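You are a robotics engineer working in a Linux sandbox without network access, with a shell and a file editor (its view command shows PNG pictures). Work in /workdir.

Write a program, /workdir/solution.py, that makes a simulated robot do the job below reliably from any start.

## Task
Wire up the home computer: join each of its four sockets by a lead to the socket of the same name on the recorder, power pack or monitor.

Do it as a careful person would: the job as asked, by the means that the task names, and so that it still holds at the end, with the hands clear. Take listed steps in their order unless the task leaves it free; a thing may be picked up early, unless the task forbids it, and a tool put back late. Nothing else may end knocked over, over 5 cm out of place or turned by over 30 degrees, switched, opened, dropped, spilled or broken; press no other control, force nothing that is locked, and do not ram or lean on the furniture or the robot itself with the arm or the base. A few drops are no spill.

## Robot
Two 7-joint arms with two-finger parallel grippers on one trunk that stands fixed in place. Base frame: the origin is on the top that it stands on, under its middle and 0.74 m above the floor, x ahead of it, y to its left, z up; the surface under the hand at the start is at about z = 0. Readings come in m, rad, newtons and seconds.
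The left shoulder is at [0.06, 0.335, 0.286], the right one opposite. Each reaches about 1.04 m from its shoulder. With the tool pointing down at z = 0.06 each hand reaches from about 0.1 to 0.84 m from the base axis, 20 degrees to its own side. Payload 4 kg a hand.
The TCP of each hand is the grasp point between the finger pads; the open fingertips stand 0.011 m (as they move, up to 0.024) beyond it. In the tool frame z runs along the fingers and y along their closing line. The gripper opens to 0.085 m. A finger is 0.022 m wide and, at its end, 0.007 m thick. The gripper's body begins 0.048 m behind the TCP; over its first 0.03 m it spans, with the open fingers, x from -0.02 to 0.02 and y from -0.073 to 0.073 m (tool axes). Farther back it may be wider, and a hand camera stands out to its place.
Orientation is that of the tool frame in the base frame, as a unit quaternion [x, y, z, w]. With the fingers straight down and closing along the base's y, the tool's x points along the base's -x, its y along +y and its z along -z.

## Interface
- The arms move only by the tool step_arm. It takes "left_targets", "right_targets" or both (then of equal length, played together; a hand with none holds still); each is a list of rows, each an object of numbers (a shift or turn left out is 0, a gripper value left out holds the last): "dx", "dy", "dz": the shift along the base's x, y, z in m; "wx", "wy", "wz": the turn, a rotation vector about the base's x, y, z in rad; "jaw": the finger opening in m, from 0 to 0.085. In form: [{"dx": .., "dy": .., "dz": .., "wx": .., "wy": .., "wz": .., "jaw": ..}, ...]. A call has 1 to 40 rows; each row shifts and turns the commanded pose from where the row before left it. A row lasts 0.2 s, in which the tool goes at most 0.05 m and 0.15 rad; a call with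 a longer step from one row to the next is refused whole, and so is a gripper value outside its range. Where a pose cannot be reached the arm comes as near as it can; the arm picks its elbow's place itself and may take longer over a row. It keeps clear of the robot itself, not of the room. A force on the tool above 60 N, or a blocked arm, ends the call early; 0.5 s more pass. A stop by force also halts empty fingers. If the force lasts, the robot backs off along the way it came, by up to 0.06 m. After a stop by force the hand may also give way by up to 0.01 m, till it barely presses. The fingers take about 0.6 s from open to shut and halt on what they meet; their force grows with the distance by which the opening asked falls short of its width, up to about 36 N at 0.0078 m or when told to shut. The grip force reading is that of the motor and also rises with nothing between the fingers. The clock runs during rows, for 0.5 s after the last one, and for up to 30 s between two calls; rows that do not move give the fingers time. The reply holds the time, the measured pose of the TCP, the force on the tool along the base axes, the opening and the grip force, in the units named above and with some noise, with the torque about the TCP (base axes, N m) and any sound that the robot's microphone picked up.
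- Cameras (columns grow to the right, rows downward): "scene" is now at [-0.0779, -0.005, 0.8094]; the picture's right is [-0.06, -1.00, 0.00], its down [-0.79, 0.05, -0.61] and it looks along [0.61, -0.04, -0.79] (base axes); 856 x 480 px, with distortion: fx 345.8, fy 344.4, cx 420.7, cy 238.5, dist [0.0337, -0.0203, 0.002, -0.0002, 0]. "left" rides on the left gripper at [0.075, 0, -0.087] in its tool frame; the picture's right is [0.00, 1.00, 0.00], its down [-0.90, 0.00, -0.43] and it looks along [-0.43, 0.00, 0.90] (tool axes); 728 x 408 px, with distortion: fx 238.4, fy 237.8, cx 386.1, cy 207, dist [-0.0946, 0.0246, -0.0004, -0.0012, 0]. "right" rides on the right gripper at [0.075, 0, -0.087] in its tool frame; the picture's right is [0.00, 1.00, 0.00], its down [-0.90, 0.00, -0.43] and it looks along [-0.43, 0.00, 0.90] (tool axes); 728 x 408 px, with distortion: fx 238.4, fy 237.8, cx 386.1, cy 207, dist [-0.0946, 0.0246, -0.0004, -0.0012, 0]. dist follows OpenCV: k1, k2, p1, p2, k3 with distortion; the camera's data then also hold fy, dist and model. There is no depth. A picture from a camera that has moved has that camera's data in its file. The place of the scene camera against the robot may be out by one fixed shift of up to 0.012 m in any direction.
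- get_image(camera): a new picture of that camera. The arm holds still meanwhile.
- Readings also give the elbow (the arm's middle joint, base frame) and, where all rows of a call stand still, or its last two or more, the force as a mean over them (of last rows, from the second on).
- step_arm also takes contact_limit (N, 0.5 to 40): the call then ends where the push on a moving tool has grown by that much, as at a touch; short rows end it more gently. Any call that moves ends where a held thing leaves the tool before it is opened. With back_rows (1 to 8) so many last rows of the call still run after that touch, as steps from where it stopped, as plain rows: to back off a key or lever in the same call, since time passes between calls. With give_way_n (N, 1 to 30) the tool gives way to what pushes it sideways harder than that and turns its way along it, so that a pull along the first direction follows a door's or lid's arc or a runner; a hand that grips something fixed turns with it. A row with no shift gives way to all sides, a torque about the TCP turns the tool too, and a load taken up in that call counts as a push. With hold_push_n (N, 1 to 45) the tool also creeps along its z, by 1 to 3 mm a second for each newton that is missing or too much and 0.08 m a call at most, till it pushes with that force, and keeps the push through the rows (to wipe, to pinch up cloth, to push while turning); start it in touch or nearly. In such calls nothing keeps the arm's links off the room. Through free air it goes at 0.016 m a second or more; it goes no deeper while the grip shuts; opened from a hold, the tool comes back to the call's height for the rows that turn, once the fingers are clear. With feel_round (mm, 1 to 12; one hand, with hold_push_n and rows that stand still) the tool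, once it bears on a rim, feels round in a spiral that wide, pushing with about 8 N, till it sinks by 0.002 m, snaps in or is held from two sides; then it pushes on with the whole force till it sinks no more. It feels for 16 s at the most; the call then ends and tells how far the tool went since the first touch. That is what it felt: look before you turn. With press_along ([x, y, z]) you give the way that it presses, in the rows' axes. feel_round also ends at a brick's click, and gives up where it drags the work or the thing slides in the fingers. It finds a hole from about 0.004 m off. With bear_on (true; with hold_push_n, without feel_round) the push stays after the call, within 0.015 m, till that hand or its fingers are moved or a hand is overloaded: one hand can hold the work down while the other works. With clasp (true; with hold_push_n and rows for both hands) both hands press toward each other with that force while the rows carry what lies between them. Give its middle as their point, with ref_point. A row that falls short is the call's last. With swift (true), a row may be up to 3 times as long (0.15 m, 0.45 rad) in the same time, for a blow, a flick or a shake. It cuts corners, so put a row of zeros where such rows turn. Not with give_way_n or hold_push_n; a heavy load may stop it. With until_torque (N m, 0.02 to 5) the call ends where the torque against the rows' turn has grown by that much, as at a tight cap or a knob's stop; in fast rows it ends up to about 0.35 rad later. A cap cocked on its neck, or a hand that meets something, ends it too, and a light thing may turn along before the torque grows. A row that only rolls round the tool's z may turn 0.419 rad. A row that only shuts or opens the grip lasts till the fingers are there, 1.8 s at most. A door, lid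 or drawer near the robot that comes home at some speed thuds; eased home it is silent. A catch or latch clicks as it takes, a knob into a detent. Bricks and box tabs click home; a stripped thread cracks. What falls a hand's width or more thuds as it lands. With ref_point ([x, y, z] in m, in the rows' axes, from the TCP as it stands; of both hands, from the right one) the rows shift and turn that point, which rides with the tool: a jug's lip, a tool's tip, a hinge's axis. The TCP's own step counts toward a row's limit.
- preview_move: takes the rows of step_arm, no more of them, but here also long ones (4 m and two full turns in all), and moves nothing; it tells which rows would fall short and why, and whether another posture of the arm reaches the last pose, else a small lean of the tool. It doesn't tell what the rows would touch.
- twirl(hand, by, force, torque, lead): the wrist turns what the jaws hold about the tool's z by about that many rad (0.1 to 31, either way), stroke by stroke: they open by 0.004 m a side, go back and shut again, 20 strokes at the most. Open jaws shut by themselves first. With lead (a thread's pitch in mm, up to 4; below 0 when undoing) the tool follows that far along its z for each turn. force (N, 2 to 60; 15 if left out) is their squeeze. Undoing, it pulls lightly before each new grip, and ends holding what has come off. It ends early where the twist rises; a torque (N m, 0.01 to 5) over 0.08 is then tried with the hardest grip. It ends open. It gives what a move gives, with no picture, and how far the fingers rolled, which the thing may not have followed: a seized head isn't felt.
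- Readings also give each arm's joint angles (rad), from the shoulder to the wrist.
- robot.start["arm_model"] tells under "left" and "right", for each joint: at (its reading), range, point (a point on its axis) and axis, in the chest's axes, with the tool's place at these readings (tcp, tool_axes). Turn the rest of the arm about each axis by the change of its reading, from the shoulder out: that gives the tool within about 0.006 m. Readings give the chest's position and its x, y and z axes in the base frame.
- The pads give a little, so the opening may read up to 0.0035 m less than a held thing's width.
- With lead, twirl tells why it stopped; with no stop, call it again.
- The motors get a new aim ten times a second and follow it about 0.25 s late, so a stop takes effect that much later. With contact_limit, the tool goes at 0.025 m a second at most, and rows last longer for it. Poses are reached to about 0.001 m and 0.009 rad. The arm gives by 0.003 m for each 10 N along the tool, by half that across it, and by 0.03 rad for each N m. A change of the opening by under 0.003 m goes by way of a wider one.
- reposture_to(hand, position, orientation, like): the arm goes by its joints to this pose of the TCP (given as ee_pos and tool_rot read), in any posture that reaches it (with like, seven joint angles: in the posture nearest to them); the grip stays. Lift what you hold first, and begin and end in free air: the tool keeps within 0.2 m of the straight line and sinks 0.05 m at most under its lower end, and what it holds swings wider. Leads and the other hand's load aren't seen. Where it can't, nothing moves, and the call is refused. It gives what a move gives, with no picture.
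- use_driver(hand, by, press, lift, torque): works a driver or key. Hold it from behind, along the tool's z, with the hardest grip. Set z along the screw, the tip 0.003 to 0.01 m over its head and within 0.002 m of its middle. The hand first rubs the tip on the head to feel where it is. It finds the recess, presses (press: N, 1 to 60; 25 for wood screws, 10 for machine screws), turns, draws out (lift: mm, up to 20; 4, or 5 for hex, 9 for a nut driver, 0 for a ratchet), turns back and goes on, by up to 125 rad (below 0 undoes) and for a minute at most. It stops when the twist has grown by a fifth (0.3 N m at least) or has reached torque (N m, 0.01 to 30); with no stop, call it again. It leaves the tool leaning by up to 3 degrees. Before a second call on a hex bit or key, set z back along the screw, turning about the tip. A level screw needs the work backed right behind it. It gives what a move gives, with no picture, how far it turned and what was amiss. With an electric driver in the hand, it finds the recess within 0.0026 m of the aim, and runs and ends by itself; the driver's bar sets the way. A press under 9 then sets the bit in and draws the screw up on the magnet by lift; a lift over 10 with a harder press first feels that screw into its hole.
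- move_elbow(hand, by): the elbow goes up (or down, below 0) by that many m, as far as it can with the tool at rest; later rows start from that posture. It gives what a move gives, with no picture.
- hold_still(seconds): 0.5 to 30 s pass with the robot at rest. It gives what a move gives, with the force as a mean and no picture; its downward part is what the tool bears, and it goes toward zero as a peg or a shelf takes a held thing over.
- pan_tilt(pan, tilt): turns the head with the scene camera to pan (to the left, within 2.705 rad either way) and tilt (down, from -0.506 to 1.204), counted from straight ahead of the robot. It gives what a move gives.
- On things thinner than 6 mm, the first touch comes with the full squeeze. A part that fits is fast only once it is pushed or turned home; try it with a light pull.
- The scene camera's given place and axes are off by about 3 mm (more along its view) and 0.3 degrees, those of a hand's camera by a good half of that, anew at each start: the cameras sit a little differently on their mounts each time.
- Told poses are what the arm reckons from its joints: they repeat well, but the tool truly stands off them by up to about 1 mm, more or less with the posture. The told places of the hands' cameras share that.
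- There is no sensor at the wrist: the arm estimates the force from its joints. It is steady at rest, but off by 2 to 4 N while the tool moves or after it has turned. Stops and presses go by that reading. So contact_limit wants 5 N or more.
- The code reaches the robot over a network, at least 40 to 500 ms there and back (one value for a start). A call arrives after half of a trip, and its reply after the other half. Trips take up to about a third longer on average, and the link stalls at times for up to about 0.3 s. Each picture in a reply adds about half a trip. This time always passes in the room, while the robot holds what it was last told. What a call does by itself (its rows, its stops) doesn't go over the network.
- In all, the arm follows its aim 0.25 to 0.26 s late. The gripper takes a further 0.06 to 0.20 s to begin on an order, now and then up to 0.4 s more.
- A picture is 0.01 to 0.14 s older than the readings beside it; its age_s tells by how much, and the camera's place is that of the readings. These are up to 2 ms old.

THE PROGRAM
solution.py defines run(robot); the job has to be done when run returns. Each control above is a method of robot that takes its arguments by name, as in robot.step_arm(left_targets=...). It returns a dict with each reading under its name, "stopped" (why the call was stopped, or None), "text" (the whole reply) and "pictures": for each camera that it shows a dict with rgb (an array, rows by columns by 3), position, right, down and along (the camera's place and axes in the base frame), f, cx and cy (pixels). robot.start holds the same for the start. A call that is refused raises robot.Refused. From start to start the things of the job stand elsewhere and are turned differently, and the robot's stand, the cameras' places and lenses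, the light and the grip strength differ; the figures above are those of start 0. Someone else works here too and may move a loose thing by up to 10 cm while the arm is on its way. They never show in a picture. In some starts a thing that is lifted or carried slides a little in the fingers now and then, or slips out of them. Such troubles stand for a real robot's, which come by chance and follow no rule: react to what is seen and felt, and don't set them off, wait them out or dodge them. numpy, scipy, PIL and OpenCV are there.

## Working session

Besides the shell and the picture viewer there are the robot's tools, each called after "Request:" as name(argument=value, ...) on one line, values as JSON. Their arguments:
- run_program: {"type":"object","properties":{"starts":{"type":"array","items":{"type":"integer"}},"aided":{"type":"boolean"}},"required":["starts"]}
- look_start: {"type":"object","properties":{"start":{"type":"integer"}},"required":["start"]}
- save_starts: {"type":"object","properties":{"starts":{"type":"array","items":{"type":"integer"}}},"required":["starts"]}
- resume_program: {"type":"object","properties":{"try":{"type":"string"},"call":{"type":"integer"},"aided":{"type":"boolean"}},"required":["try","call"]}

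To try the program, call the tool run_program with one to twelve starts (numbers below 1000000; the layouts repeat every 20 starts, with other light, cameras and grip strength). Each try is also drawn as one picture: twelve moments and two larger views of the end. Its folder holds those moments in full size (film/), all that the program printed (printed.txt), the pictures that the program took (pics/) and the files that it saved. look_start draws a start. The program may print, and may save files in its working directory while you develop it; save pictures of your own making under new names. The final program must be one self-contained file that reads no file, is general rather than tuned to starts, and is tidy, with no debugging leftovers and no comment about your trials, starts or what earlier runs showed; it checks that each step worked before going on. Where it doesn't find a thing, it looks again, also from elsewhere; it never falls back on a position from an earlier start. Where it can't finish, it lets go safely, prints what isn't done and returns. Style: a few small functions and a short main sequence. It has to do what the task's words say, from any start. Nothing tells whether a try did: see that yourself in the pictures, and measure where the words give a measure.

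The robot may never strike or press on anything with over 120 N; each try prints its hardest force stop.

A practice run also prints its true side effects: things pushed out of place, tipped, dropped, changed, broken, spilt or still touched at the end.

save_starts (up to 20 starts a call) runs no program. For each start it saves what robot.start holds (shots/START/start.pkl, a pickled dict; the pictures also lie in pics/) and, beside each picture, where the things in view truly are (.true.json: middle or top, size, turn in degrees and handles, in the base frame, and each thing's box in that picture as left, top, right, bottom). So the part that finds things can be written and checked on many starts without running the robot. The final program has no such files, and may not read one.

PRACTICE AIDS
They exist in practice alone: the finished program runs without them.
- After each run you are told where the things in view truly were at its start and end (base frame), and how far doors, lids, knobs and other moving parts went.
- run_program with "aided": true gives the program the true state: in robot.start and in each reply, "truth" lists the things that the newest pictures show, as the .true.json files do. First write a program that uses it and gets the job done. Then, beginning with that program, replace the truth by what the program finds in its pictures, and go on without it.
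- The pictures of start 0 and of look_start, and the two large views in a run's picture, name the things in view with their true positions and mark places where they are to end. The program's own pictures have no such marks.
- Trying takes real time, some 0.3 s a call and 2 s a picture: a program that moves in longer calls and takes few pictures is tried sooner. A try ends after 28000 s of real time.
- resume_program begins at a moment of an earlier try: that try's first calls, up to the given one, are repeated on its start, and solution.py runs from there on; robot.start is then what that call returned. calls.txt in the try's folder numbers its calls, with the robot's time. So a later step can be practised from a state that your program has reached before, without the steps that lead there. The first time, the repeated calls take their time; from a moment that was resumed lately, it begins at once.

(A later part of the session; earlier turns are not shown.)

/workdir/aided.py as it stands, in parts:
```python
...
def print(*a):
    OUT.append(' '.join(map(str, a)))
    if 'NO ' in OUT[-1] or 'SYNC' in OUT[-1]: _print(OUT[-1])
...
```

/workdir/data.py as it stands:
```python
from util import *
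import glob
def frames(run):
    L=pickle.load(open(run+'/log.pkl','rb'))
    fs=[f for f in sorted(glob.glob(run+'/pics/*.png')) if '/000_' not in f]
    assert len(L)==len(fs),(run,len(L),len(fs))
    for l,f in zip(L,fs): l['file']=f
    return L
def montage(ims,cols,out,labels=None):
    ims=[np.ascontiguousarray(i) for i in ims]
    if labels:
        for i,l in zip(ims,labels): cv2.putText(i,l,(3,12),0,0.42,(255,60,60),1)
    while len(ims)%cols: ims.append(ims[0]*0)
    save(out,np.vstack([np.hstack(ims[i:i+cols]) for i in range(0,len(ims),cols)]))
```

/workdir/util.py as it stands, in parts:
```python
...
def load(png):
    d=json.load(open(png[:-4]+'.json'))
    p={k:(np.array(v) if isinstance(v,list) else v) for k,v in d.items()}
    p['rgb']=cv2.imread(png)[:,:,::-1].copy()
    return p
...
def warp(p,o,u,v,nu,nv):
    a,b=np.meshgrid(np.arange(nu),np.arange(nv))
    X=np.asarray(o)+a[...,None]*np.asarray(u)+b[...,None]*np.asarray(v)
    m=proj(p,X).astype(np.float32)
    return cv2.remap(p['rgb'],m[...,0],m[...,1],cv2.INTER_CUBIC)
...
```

```bash
cd /workdir; cat > summ.py <<'EOF'
import re,sys
t=open(sys.argv[1]+'/out.txt').read().split('=====')
for b in t[1:]:
    if any(k in b.split('\n')[0] for k in sys.argv[2:]):
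        L=b.split('\n'); print('=====',L[0])
        for l in L[1:]:
            if re.search(r' in [0-7] | ease | open | pull',l) and 'heard' not in l and 'stopped' not in l: continue
            if l.startswith('{'): l=re.sub(r"'size.*?\], ",'',l)
            print(re.sub(r't=\S+ cmd=','',l)[:130])
EOF
python3 summ.py runs/007_start13 "POWER 1" "VIDEO 1"| head -40; grep -h "joint 1" runs/007_start6/out.txt | head -1 | cut -c100-700; python3 -c "
from data import *
ims=[];lb=[]
for s,idx in ((10,[17,18,19,20]),(11,[23,24,25,29]),(13,[28,32,33,40])):
    L=frames(f'runs/007_start{s}')
    for i in idx: ims.append(cv2.resize(load(L[i]['file'])['rgb'][:,130:640],None,fx=0.8,fy=0.8,interpolation=cv2.INTER_AREA)); lb.append(f'{s} {i} '+L[i]['tag'])
montage(ims,4,'tmp/a.png',lb)
for s in (0,1,2,5,6,8,10,11,12,13,18):
    L=frames(f'runs/007_start{s}' if s else 'runs/006_start0')
    last={}
    for i,l in enumerate(L):
        for t in l['truth']:
            if t['name'] in ('home computer','data recorder','power pack','test monitor'):
                c=np.array(t['centre'])
                if t['name'] in last and np.abs(c-last[t['name']]).max()>0.006: print(s,i,l['tag'],t['name'],last[t['name']],c,t['yaw'])
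                last[t['name']]=c
"
```

```text
=====  POWER 1 [ 0.4205 -0.0029  0.032 ] -2.0
l go      [ 0.4805 -0.005   0.1   ] err=[-0.4  0.4  0.8] F=[4.0, 9.5, -1.7] w=0.0851 []
l go      [ 0.5705 -0.0029  0.19  ] err=[0.1 0.1 0.7] F=[3.2, 7.7, -1.6] w=0.0851 []
l go      [0.484  0.0433 0.061 ] err=[-0.4 -0.2  0.9] F=[6.2, 8.4, -3.7] w=0.0504 []
{'name': 'blue plug', 'centre': [0.485, 0.043, 0.006], 'yaw': 73.0, 'tilt': 90, 'foot_top_z': [0.0, 0.012]}
l go      [0.484  0.0433 0.046 ] err=[-0.  -0.1  1. ] F=[5.2, 7.4, -2.3] w=0.0244 []
l go      [0.484  0.0433 0.025 ] err=[-0.1 -0.1  0.4] F=[5.6, 7.3, -2.3] w=0.0244 []
l shut    [0.484  0.0433 0.025 ] err=[-0.1 -0.1  0.4] F=[5.33, 6.83, -2.08] w=0.0115 []
l carry   [ 0.4685 -0.0045  0.0514] err=[-0.2 -0.6  0.9] F=[4.61, 7.74, -2.38] w=0.0115 []
held [([0.469, -0.005, 0.033], 88.0, 90), ([0.556, 0.282, 0.006], 66.0, 90)]
l near    [ 0.4487 -0.0033  0.0505] err=[-0.2 -0.   1.4] F=[5.3, 6.5, -3.1] w=0.0115 []
l in 4    [ 0.4337 -0.0028  0.0505] err=[ 5.  -0.1  1. ] F=[12.0, 7.3, -5.5] w=0.0115 ['heard: snap']
l go      [ 0.4437 -0.0031  0.0855] err=[0.9 0.3 1.5] F=[5.1, 8.1, -3.4] w=0.0297 []
l go      [ 0.4805 -0.005   0.1   ] err=[0.4 0.2 0.9] F=[5.1, 8.5, -2.0] w=0.0851 []
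seat error [array([1.5, 0.5, 0. ]), array([118.5, 284.5, -26. ])]

=====  VIDEO 1 [0.4226 0.0571 0.032 ] -2.0
l go      [0.4826 0.055  0.1   ] err=[-0.1 -0.6  1. ] F=[4.3, 8.2, -2.7] w=0.0851 []
l go      [0.5726 0.0571 0.19  ] err=[ 0.  -0.3  1.4] F=[4.7, 6.7, -2.7] w=0.0851 []
l go      [ 0.484  -0.0238  0.061 ] err=[-0.3 -0.4  1.6] F=[4.9, 7.4, -1.5] w=0.0504 []
{'name': 'yellow plug', 'centre': [0.485, -0.024, 0.006], 'yaw': 81.0, 'tilt': 90, 'foot_top_z': [0.0, 0.012]}
l go      [ 0.484  -0.0238  0.046 ] err=[ 0.6 -0.4  1. ] F=[5.4, 10.7, -3.0] w=0.0244 []
l go      [ 0.484  -0.0238  0.025 ] err=[ 0.7 -0.4  1.4] F=[3.8, 7.4, -3.5] w=0.0244 []
l shut    [ 0.484  -0.0238  0.025 ] err=[0.9 0.5 2.6] F=[4.01, 10.24, -0.12] w=0.0123 []
l carry   [0.4706 0.0554 0.0536] err=[ 2.1 -1.5  3.2] F=[6.99, 6.17, -0.11] w=0.012 ['heard: pop']
held [([0.473, 0.053, 0.034], 87.0, 86), ([0.545, 0.363, 0.006], 81.0, 90)]
l near    [0.4484 0.0576 0.0504] err=[ 2.  -1.8  2.9] F=[7.7, 7.4, -0.7] w=0.0129 []
l in 8    [0.4215 0.0586 0.0504] err=[10.  -0.9  3.3] F=[20.2, 5.0, -1.5] w=0.0028 []
l in 9    [0.4185 0.0587 0.0504] err=[ 9.2 -0.1  3.3] F=[17.3, 7.1, -2.4] w=0.0028 []
NO SNAP
l go      [0.4327 0.0582 0.0854] err=[0.6 0.5 1.5] F=[6.3, 8.2, -1.3] w=0.0297 []
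l go      [0.4826 0.055  0.1   ] err=[ 0.8 -0.5  1.7] F=[4.9, 7.1, -3.2] w=0.0851 []
seat error [array([ 32.6,  -9.6, -26. ]), array([117.6, 275.4, -26. ])]

ight hand out of reach, approached as far as the arm can: row 3 (row 3: joint 1 at its end (1 is at the shoulder); short by 0.032 m and 0.0 rad)']
1 15 after MIC 1 data recorder [ 0.304 -0.302  0.033] [ 0.296 -0.303  0.033] 92.0
8 27 after EAR 1 data recorder [ 0.357 -0.349  0.033] [ 0.345 -0.348  0.033] 90.0
10 20 before white home computer [ 0.294 -0.052  0.032] [ 0.301 -0.046  0.032] 93.0
10 21 after EAR 0 home computer [ 0.301 -0.046  0.032] [ 0.295 -0.045  0.032] 90.0
13 44 before yellow home computer [ 0.309 -0.044  0.032] [ 0.313 -0.024  0.032] 94.0
```

View /workdir/tmp/a.png

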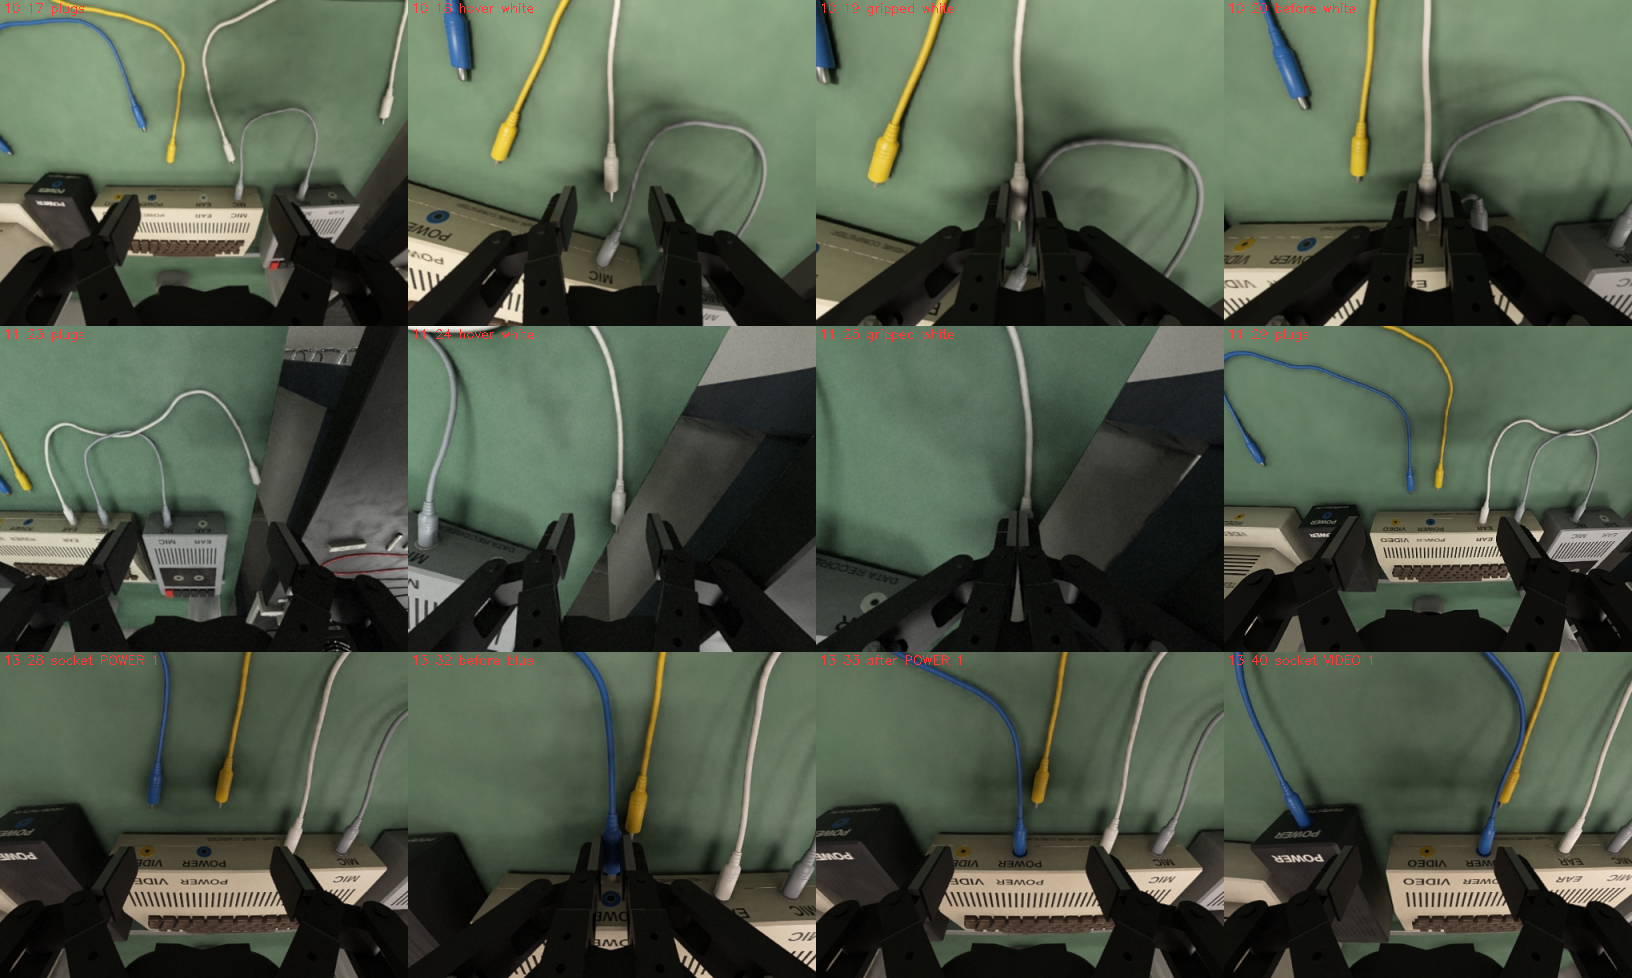

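```bash
cd /workdir; ls; ls runs; cat aided.py; cat util.py data.py
```

```text
aided.py
data.py
exp_head.py
mont.py
pics
runs
shots
solution.py
start0
summ.py
tmp
util.py
002_start1
003_start9
004_start9
005_start13
006_start0
006_start3
006_start7
007_start1
007_start10
007_start11
007_start12
007_start13
007_start18
007_start2
007_start5
007_start6
007_start8
import numpy as np, pickle, json, cv2
from scipy.spatial.transform import Rotation as Rot
np.set_printoptions(precision=4, suppress=True, linewidth=200)
UP = np.array([0, 0, 1.0])
def facing(yaw, lean=0.0):
    return Rot.from_euler('ZYX', [yaw, lean, np.pi])
def axis(yaw):
    return np.array([np.cos(yaw), np.sin(yaw), 0])
LOG = []
OUT = []
_print = print
def print(*a):
    OUT.append(' '.join(map(str, a)))
    if 'NO ' in OUT[-1] or 'SYNC' in OUT[-1]: _print(OUT[-1])
class Arm:
    def __init__(s, robot, h):
        s.r, s.h, s.st = robot, h, robot.start
        s.sync()
    def sync(s):
        s.p, s.R = s.pose()
    def pose(s):
        return np.array(s.st[s.h+'_ee_pos']), Rot.from_quat(s.st[s.h+'_tool_rot'])
    def plan(s, p, R, v=0.04, w=0.14):
        p = np.array(p, float); d = p - s.p; r = (R * s.R.inv()).as_rotvec()
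        n = int(max(1, np.ceil(np.linalg.norm(d) / v), np.ceil(np.linalg.norm(r) / w)))
        s.p, s.R = p, R
        return [dict(zip(('dx','dy','dz','wx','wy','wz'), map(float, np.r_[d, r] / n))) for _ in range(n)]
    def play(s, rows, tag='', **kw):
        st = s.st = s.r.step_arm(**{s.h+'_targets': rows}, **kw); h = s.h
        extra = [l for l in st['text'].split('\n') if not l.startswith(('left_','right_','left joints','right joints','t:','chest','head', 'stops so'))]
        print(f"{h[0]} {tag:7s} t={st['t']} cmd={s.p} err={((s.pose()[0]-s.p)*1000).round(1)} F={st.get(h+'_mean force', st[h+'_contact_force'])} w={st[h+'_grip_width']} {extra}")
        if st['stopped'] or (tag in ('go', 'park') and np.linalg.norm(s.pose()[0]-s.p) > 0.004): s.sync(); print('SYNC')
        elif tag in ('go','park') and 0: pass
    def go(s, p=None, R=None, jaw=None, v=0.04, wait=0, tag='go', **kw):
        rr = s.plan(s.p if p is None else p, s.R if R is None else R, v)
        if jaw is not None: rr[0]['jaw'] = jaw
        s.play(rr + [{'dx': 0.0}] * wait, tag, **kw)
    def stretch(s, p, R):
        return np.asarray(p) - 0.31*R.apply(UP) - [0.06, 0.335 if s.h == 'left' else -0.335, 0.286]
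    def reachable(s, p, R):
        p = np.array(p, float)
        while np.linalg.norm(s.stretch(p, R)) > 0.715:
            d = s.stretch(p, R); d[2] = 0; p -= 0.005*d/np.linalg.norm(d)
        return p
    def shot(s, tag):
        r = s.r.get_image(camera=s.h)
        LOG.append(dict(tag=tag, hand=s.h, truth=r['truth'], tcp=s.st[s.h+'_ee_pos'], rot=s.st[s.h+'_tool_rot'], width=s.st[s.h+'_grip_width']))
        for t in r['truth']:
            if 'plug' not in t['name'] and 'lead' not in t['name']: DEV[t['name']] = t
        return r['truth']
DEV = {}
SOCK = {'VIDEO': [('test monitor', 0), ('home computer', 0.105)], 'POWER': [('power pack', 0), ('home computer', 0.045)],
        'EAR': [('home computer', -0.045), ('data recorder', -0.03)], 'MIC': [('home computer', -0.105), ('data recorder', 0.03)]}
LEAD = {'VIDEO': ('yellow', 0.010), 'POWER': ('blue', 0.010), 'EAR': ('white', 0.014), 'MIC': ('grey', 0.014)}
def socket(name, i):
    d, off = SOCK[name][i]; d = DEV[d]; yaw = np.radians(d['yaw'] - 90)
    return np.array([*d['centre'][:2], 0.032]) + 0.11 * axis(yaw) + off * axis(yaw + np.pi/2), yaw
def run(robot):
    try: job(robot)
    finally: pickle.dump(LOG, open('log.pkl', 'wb')); open('out.txt','w').write('\n'.join(OUT))
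def job(robot):
    arms = {h: Arm(robot, h) for h in ('left', 'right')}
    for h, a in arms.items():
        m = robot.start['arm_model'][h]; sg = 1 if h == 'left' else -1
        way = -np.sign(m['at'][6] * m['axis'][6][2])
        rows = a.plan([0.48, sg*0.22, 0.29], facing(np.pi + way*np.pi/2)) + a.plan([0.5, sg*0.24, 0.25], facing(0))
        a.play(rows)
    def park(a):
        a.go([0.5, 0.33 if a.h == 'left' else -0.33, 0.28], facing(0), tag='park')
    for h, y in (('left', 0.17), ('right', -0.23)):
        a = arms[h]
        a.go([0.54, y, 0.14], facing(0, 0.6), wait=1); a.shot('sockets')
        a.go([0.57, y, 0.19], facing(0, 0.2), wait=1); a.shot('plugs')
        park(a)
    last = None
    for name, order in (('MIC', (0, 1)), ('EAR', (0, 1)), ('POWER', (1, 0)), ('VIDEO', (1, 0))):
        for i in order:
            a = arms['right' if name in ('MIC', 'EAR') else 'left']
            if i == 1 and name in ('VIDEO', 'POWER') and min(t['centre'][1] for t in LOG[1]['truth'] + LOG[3]['truth'] if t['name'] == LEAD[name][0] + ' plug') + socket(name, i)[0][1] < -0.06: a = arms['right']
            if last and last is not a: park(last)
            last = a
            col, pin = LEAD[name]
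            s, syaw = socket(name, i); n = axis(syaw)
            print('=====', name, i, s, np.degrees(syaw))
            a.go(s + 0.06*n + [0,0,0.068], facing(syaw, 0.2), jaw=0.085, wait=1); a.shot(f'socket {name} {i}')
            s, syaw = socket(name, i); n = axis(syaw)
            a.go(a.reachable([s[0] + 0.15, s[1], 0.19], facing(0, 0.2)), facing(0, 0.2), wait=1); T = a.shot('plugs')
            pls = [t for t in T if t['name'] == col + ' plug' and t['centre'][2] < 0.025]
            if not pls: print('NO PLUG'); continue
            pl = (max if i == 0 else min)(pls, key=lambda t: t['centre'][1])
            for k in range(2):
                yaw = np.radians(pl['yaw'] - 90); u = axis(yaw)
                g = np.array(pl['centre']) + (pin + 0.016 - (pin + 0.044)/2) * u; g[2] = 0.006
                if k == 0:
                    a.go(g + [0,0,0.055], facing(yaw), jaw=0.05, wait=1); T = a.shot(f'hover {col}')
                    pl = min([t for t in T if t['name'] == col + ' plug'], key=lambda t: np.linalg.norm(np.array(t['centre']) - pl['centre']))
            print(pl)
            a.go(g + [0,0,0.04], facing(yaw), jaw=0.024, wait=1)
            a.go(g + [0,0,0.019], v=0.008, wait=1)
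            a.go(jaw=0.0, tag='shut'); a.shot(f'gripped {col}')
            z = a.pose()[0][2] + 0.026
            pre = s + n*(pin + 0.016 + 0.022); pre[2] = z
            a.play(a.plan(a.p + [0,0,0.05], a.R, 0.015) + a.plan(pre + [0,0,0.025] + 0.01*n, facing(syaw), 0.02) + a.plan(pre, facing(syaw), 0.012) + [{'dx': 0.0}]*2, 'carry')
            T = a.shot(f'before {col}')
            print('held', [(t['centre'], t['yaw'], t['tilt']) for t in T if t['name'] == col + ' plug'])
            a.go(pre - n*0.020 - (a.pose()[0] - a.p), v=0.006, wait=1, tag='near')
            p0 = a.p.copy()
            for k in range(10):
                a.go(a.p - 0.003*n, v=0.0015, tag=f'in {k}')
                if 'snap' in a.st['text']: break
            else: print('NO SNAP')
            lag = (a.pose()[0] - a.p) @ n
            a.go(a.p + (lag + 0.002)*n, v=0.002, wait=1, tag='pull')
            a.go(a.p - 0.002*n, tag='ease')
            a.go(jaw=0.03, tag='open')
            a.go(a.p + [0,0,0.035] + 0.005*n, v=0.012)
            a.go(s + 0.06*n + [0,0,0.068], facing(syaw, 0.2), jaw=0.085, wait=1); T = a.shot(f'after {name} {i}')
            s, syaw = socket(name, i)
            print('seat error', [((np.array(t['centre']) - s - axis(syaw)*((pin+0.044)/2 - pin))*1000).round(1) for t in T if t['name'] == col + ' plug'])
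    park(last)
import numpy as np, cv2, pickle, json
from scipy.spatial.transform import Rotation as Rot
np.set_printoptions(precision=4, suppress=True, linewidth=160)
def load(png):
    d=json.load(open(png[:-4]+'.json'))
    p={k:(np.array(v) if isinstance(v,list) else v) for k,v in d.items()}
    p['rgb']=cv2.imread(png)[:,:,::-1].copy()
    return p
def KR(p):
    K=np.array([[p['f'],0,p['cx']],[0,p.get('fy',p['f']),p['cy']],[0,0,1]])
    return K,np.array([p['right'],p['down'],p['along']])
def proj(p,X):
    X=np.asarray(X,float); K,R=KR(p)
    c=(X-p['position'])@R.T
    x=c[...,0]/c[...,2];y=c[...,1]/c[...,2]
    k1,k2,p1,p2,k3=p['dist'];r2=x*x+y*y
    s=1+k1*r2+k2*r2*r2+k3*r2**3
    return np.stack([K[0,0]*(x*s+2*p1*x*y+p2*(r2+2*x*x))+K[0,2],K[1,1]*(y*s+p1*(r2+2*y*y)+2*p2*x*y)+K[1,2]],-1)
def ray(p,uv):
    K,R=KR(p)
    n=cv2.undistortPointsIter(np.array(uv,float).reshape(-1,1,2),K,np.array(p['dist'],float),None,None,(3,50,1e-9)).reshape(-1,2)
    d=np.c_[n,np.ones(len(n))]@R
    return (d/np.linalg.norm(d,axis=1)[:,None]).squeeze()
def tri(obs):
    A=np.zeros((3,3));b=np.zeros(3)
    for p,uv in obs:
        d=ray(p,uv);M=np.eye(3)-np.outer(d,d);A+=M;b+=M@p['position']
    X=np.linalg.solve(A,b)
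    return X,[proj(p,X)-uv for p,uv in obs]
def warp(p,o,u,v,nu,nv):
    a,b=np.meshgrid(np.arange(nu),np.arange(nv))
    X=np.asarray(o)+a[...,None]*np.asarray(u)+b[...,None]*np.asarray(v)
    m=proj(p,X).astype(np.float32)
    return cv2.remap(p['rgb'],m[...,0],m[...,1],cv2.INTER_CUBIC)
def save(n,im): cv2.imwrite(n,np.ascontiguousarray(im[:,:,::-1]) if im.ndim==3 else im)
from util import *
import glob
def frames(run):
    L=pickle.load(open(run+'/log.pkl','rb'))
    fs=[f for f in sorted(glob.glob(run+'/pics/*.png')) if '/000_' not in f]
    assert len(L)==len(fs),(run,len(L),len(fs))
    for l,f in zip(L,fs): l['file']=f
    return L
def montage(ims,cols,out,labels=None):
    ims=[np.ascontiguousarray(i) for i in ims]
    if labels:
        for i,l in zip(ims,labels): cv2.putText(i,l,(3,12),0,0.42,(255,60,60),1)
    while len(ims)%cols: ims.append(ims[0]*0)
    save(out,np.vstack([np.hstack(ims[i:i+cols]) for i in range(0,len(ims),cols)]))
```

```bash
cd /workdir; python -c "
from data import *
L=frames('runs/007_start10')
for i,l in enumerate(L[:16]): print(i,l['tag'],l['hand'],l['file'],l['tcp'])
for t in L[1]['truth']: print(t)
ims=[load(l['file'])['rgb'] for l in L[:4]]
montage(ims,2,'tmp/a.png',[l['tag'] for l in L[:4]])
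ims=[load(l['file'])['rgb'] for l in L[4:10]]
montage(ims,2,'tmp/b.png',[l['tag'] for l in L[4:10]])
"; ls runs/007_start10 runs/007_start10/film
```

```text
0 sockets left runs/007_start10/pics/006_left.png [0.5405, 0.1697, 0.1402]
1 plugs left runs/007_start10/pics/008_left.png [0.5705, 0.17, 0.191]
2 sockets right runs/007_start10/pics/012_right.png [0.541, -0.2298, 0.1399]
3 plugs right runs/007_start10/pics/014_right.png [0.5708, -0.2303, 0.1905]
4 socket MIC 0 right runs/007_start10/pics/018_right.png [0.4653, -0.1571, 0.1003]
5 plugs right runs/007_start10/pics/020_right.png [0.5553, -0.1569, 0.1908]
6 hover grey right runs/007_start10/pics/022_right.png [0.4532, -0.1925, 0.0616]
7 gripped grey right runs/007_start10/pics/027_right.png [0.4534, -0.1925, 0.0256]
8 before grey right runs/007_start10/pics/029_right.png [0.458, -0.1575, 0.052]
9 after MIC 0 right runs/007_start10/pics/046_right.png [0.4656, -0.1575, 0.101]
10 socket MIC 1 right runs/007_start10/pics/048_right.png [0.4665, -0.2666, 0.1011]
11 plugs right runs/007_start10/pics/051_right.png [0.5564, -0.2694, 0.1912]
12 hover grey right runs/007_start10/pics/053_right.png [0.4871, -0.3188, 0.0622]
13 gripped grey right runs/007_start10/pics/058_right.png [0.4869, -0.3186, 0.0261]
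14 before grey right runs/007_start10/pics/060_right.png [0.4585, -0.2672, 0.0533]
15 after MIC 1 right runs/007_start10/pics/077_right.png [0.466, -0.2665, 0.1014]
{'name': 'white lead', 'centre': [0.64, -0.21, 0.002], 'corners': [[0.507, -0.13, 0.006], [0.588, -0.356, 0.006], [0.703, -0.3, 0.001], [0.636, -0.103, 0.002]], 'top_z': 0.006}
{'name': 'white plug', 'centre': [0.482, -0.139, 0.006], 'size': [0.012, 0.012, 0.058], 'yaw': 110.0, 'tilt': 90, 'foot_top_z': [0.0, 0.012]}
{'name': 'white plug', 'centre': [0.563, -0.365, 0.006], 'size': [0.012, 0.012, 0.058], 'yaw': 110.0, 'tilt': 90, 'foot_top_z': [0.0, 0.012]}
{'name': 'grey lead', 'centre': [0.557, -0.232, 0.003], 'corners': [[0.478, -0.186, 0.006], [0.512, -0.311, 0.006], [0.598, -0.266, 0.002], [0.567, -0.175, 0.002]], 'top_z': 0.006}
{'name': 'grey plug', 'centre': [0.452, -0.193, 0.006], 'size': [0.012, 0.012, 0.058], 'yaw': 105.0, 'tilt': 90, 'foot_top_z': [0.0, 0.012]}
{'name': 'grey plug', 'centre': [0.486, -0.318, 0.006], 'size': [0.012, 0.012, 0.058], 'yaw': 105.0, 'tilt': 90, 'foot_top_z': [0.0, 0.012]}
{'name': 'blue lead', 'centre': [0.622, 0.135, 0.002], 'corners': [[0.526, 0.245, 0.006], [0.568, -0.001, 0.006], [0.653, 0.029, 0.002], [0.619, 0.242, 0.002]], 'top_z': 0.006}
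{'name': 'blue plug', 'centre': [0.544, -0.005, 0.006], 'size': [0.012, 0.012, 0.054], 'yaw': 100.0, 'tilt': 90, 'foot_top_z': [0.0, 0.012]}
{'name': 'blue plug', 'centre': [0.502, 0.241, 0.006], 'size': [0.012, 0.012, 0.054], 'yaw': 100.0, 'tilt': 90, 'foot_top_z': [0.0, 0.012]}
{'name': 'yellow lead', 'centre': [0.654, 0.118, -0.002], 'corners': [[0.506, -0.051, 0.006], [0.629, -0.065, 0.002], [0.704, 0.295, -0.003], [0.59, 0.334, 0.006]], 'top_z': 0.006}
{'name': 'yellow plug', 'centre': [0.482, -0.046, 0.006], 'size': [0.012, 0.012, 0.054], 'yaw': 78.0, 'tilt': 90, 'foot_top_z': [0.0, 0.012]}
{'name': 'yellow plug', 'centre': [0.565, 0.339, 0.006], 'size': [0.012, 0.012, 0.054], 'yaw': 78.0, 'tilt': 90, 'foot_top_z': [-0.001, 0.013]}
{'name': 'power pack', 'centre': [0.324, 0.161, 0.031], 'size': [0.084, 0.22, 0.062], 'yaw': 87.0, 'tilt': 0, 'foot_top_z': [0.0, 0.062]}
{'name': 'data recorder', 'centre': [0.297, -0.305, 0.033], 'size': [0.14, 0.22, 0.065], 'yaw': 93.0, 'tilt': 0, 'foot_top_z': [0.0, 0.065]}
{'name': 'power resistor', 'centre': [0.448, -0.515, 0.115], 'size': [0.088, 0.009, 0.009], 'yaw': 98.0, 'tilt': 0, 'foot_top_z': [0.11, 0.119]}
{'name': 'test monitor', 'centre': [0.299, 0.317, 0.095], 'size': [0.18, 0.22, 0.19], 'yaw': 89.0, 'tilt': 0, 'foot_top_z': [0.0, 0.19]}
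runs/007_start10:
calls.txt
film
film.png
log.pkl
out.txt
pics
printed.txt
solution.py

runs/007_start10/film:
00_0s.png
01_17s.png
02_36s.png
03_54s.png
04_71s.png
05_91s.png
06_115s.png
07_139s.png
08_164s.png
09_193s.png
10_229s.png
11_261s.png
```

View /workdir/tmp/a.png

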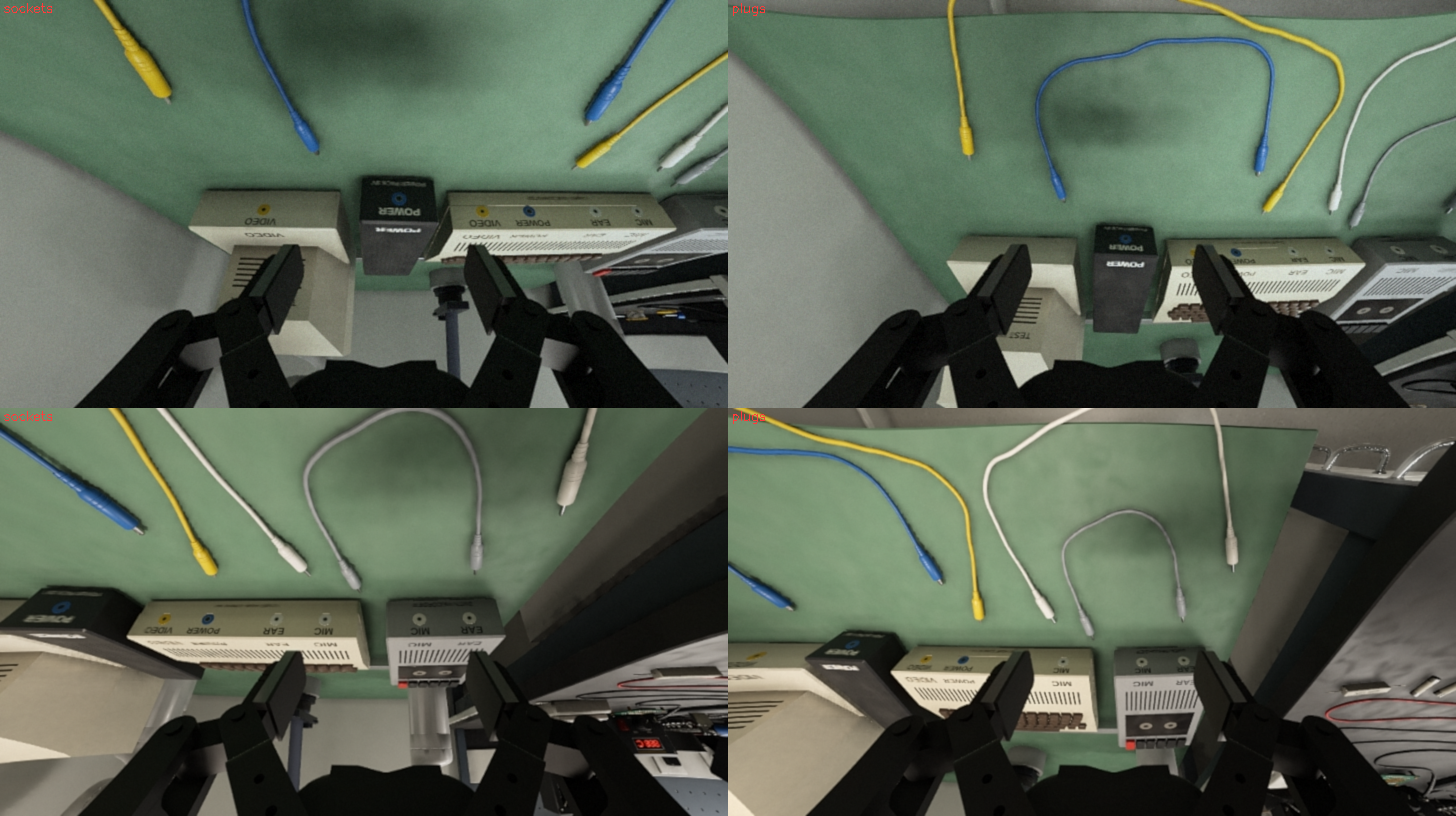

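View /workdir/tmp/b.png

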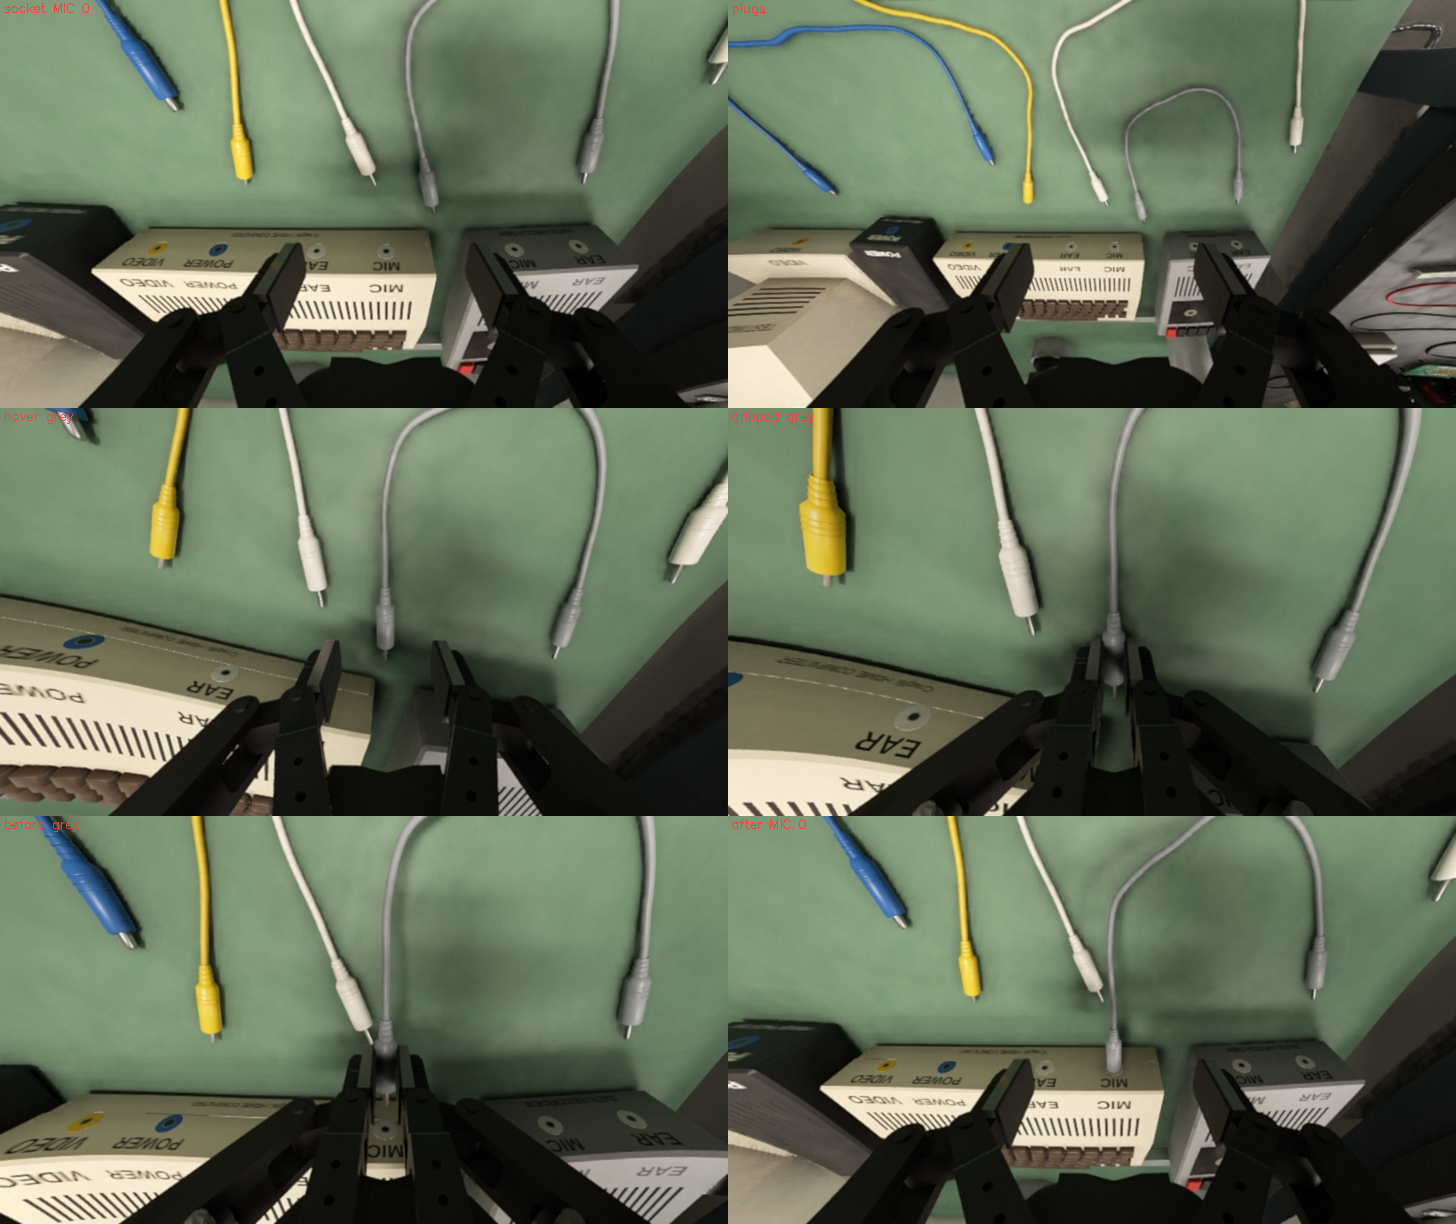

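```bash
cd /workdir; ls shots/0 shots/0/pics; cat > tmp/lay.py <<'EOF'
import sys; sys.path.insert(0,'.')
from data import *
ims=[]
SOCK = {'VIDEO': [('test monitor', 0), ('home computer', 0.105)], 'POWER': [('power pack', 0), ('home computer', 0.045)],
        'EAR': [('home computer', -0.045), ('data recorder', -0.03)], 'MIC': [('home computer', -0.105), ('data recorder', 0.03)]}
col={'VIDEO':(255,220,0),'POWER':(0,80,255),'EAR':(255,255,255),'MIC':(120,120,120)}
def axis(a): return np.array([np.cos(a),np.sin(a),0])
for s in range(20):
    p=load(f'shots/{s}/pics/000_scene.png')
    T=json.load(open(f'shots/{s}/pics/000_scene.true.json'))
    T=T if isinstance(T,list) else T.get('things',T)
    S=0.0014
    im=warp(p,[0.74,0.52,0.004],[0,-S,0],[-S,0,0],int(1.0/S),int(0.42/S)).copy()
    D={t['name']:t for t in T}
    for n in SOCK:
        for d,off in SOCK[n]:
            if d not in D: continue
            d=D[d]; yaw=np.radians(d['yaw']-90)
            q=np.array([*d['centre'][:2],0])+0.11*axis(yaw)+off*axis(yaw+np.pi/2)
            cv2.circle(im,(int((0.52-q[1])/S),int((0.74-q[0])/S)),6,(255,0,0),-1)
            cv2.circle(im,(int((0.52-q[1])/S),int((0.74-q[0])/S)),5,col[n],-1)
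    ims.append(im)
montage(ims[:10],2,'tmp/a.png',[str(i) for i in range(10)])
montage(ims[10:],2,'tmp/b.png',[str(i) for i in range(10,20)])
EOF
python tmp/lay.py
```

```text
shots/0:
pics
start.pkl

shots/0/pics:
000_left.json
000_left.png
000_left.true.json
000_right.json
000_right.png
000_right.true.json
000_scene.json
000_scene.png
000_scene.true.json
```

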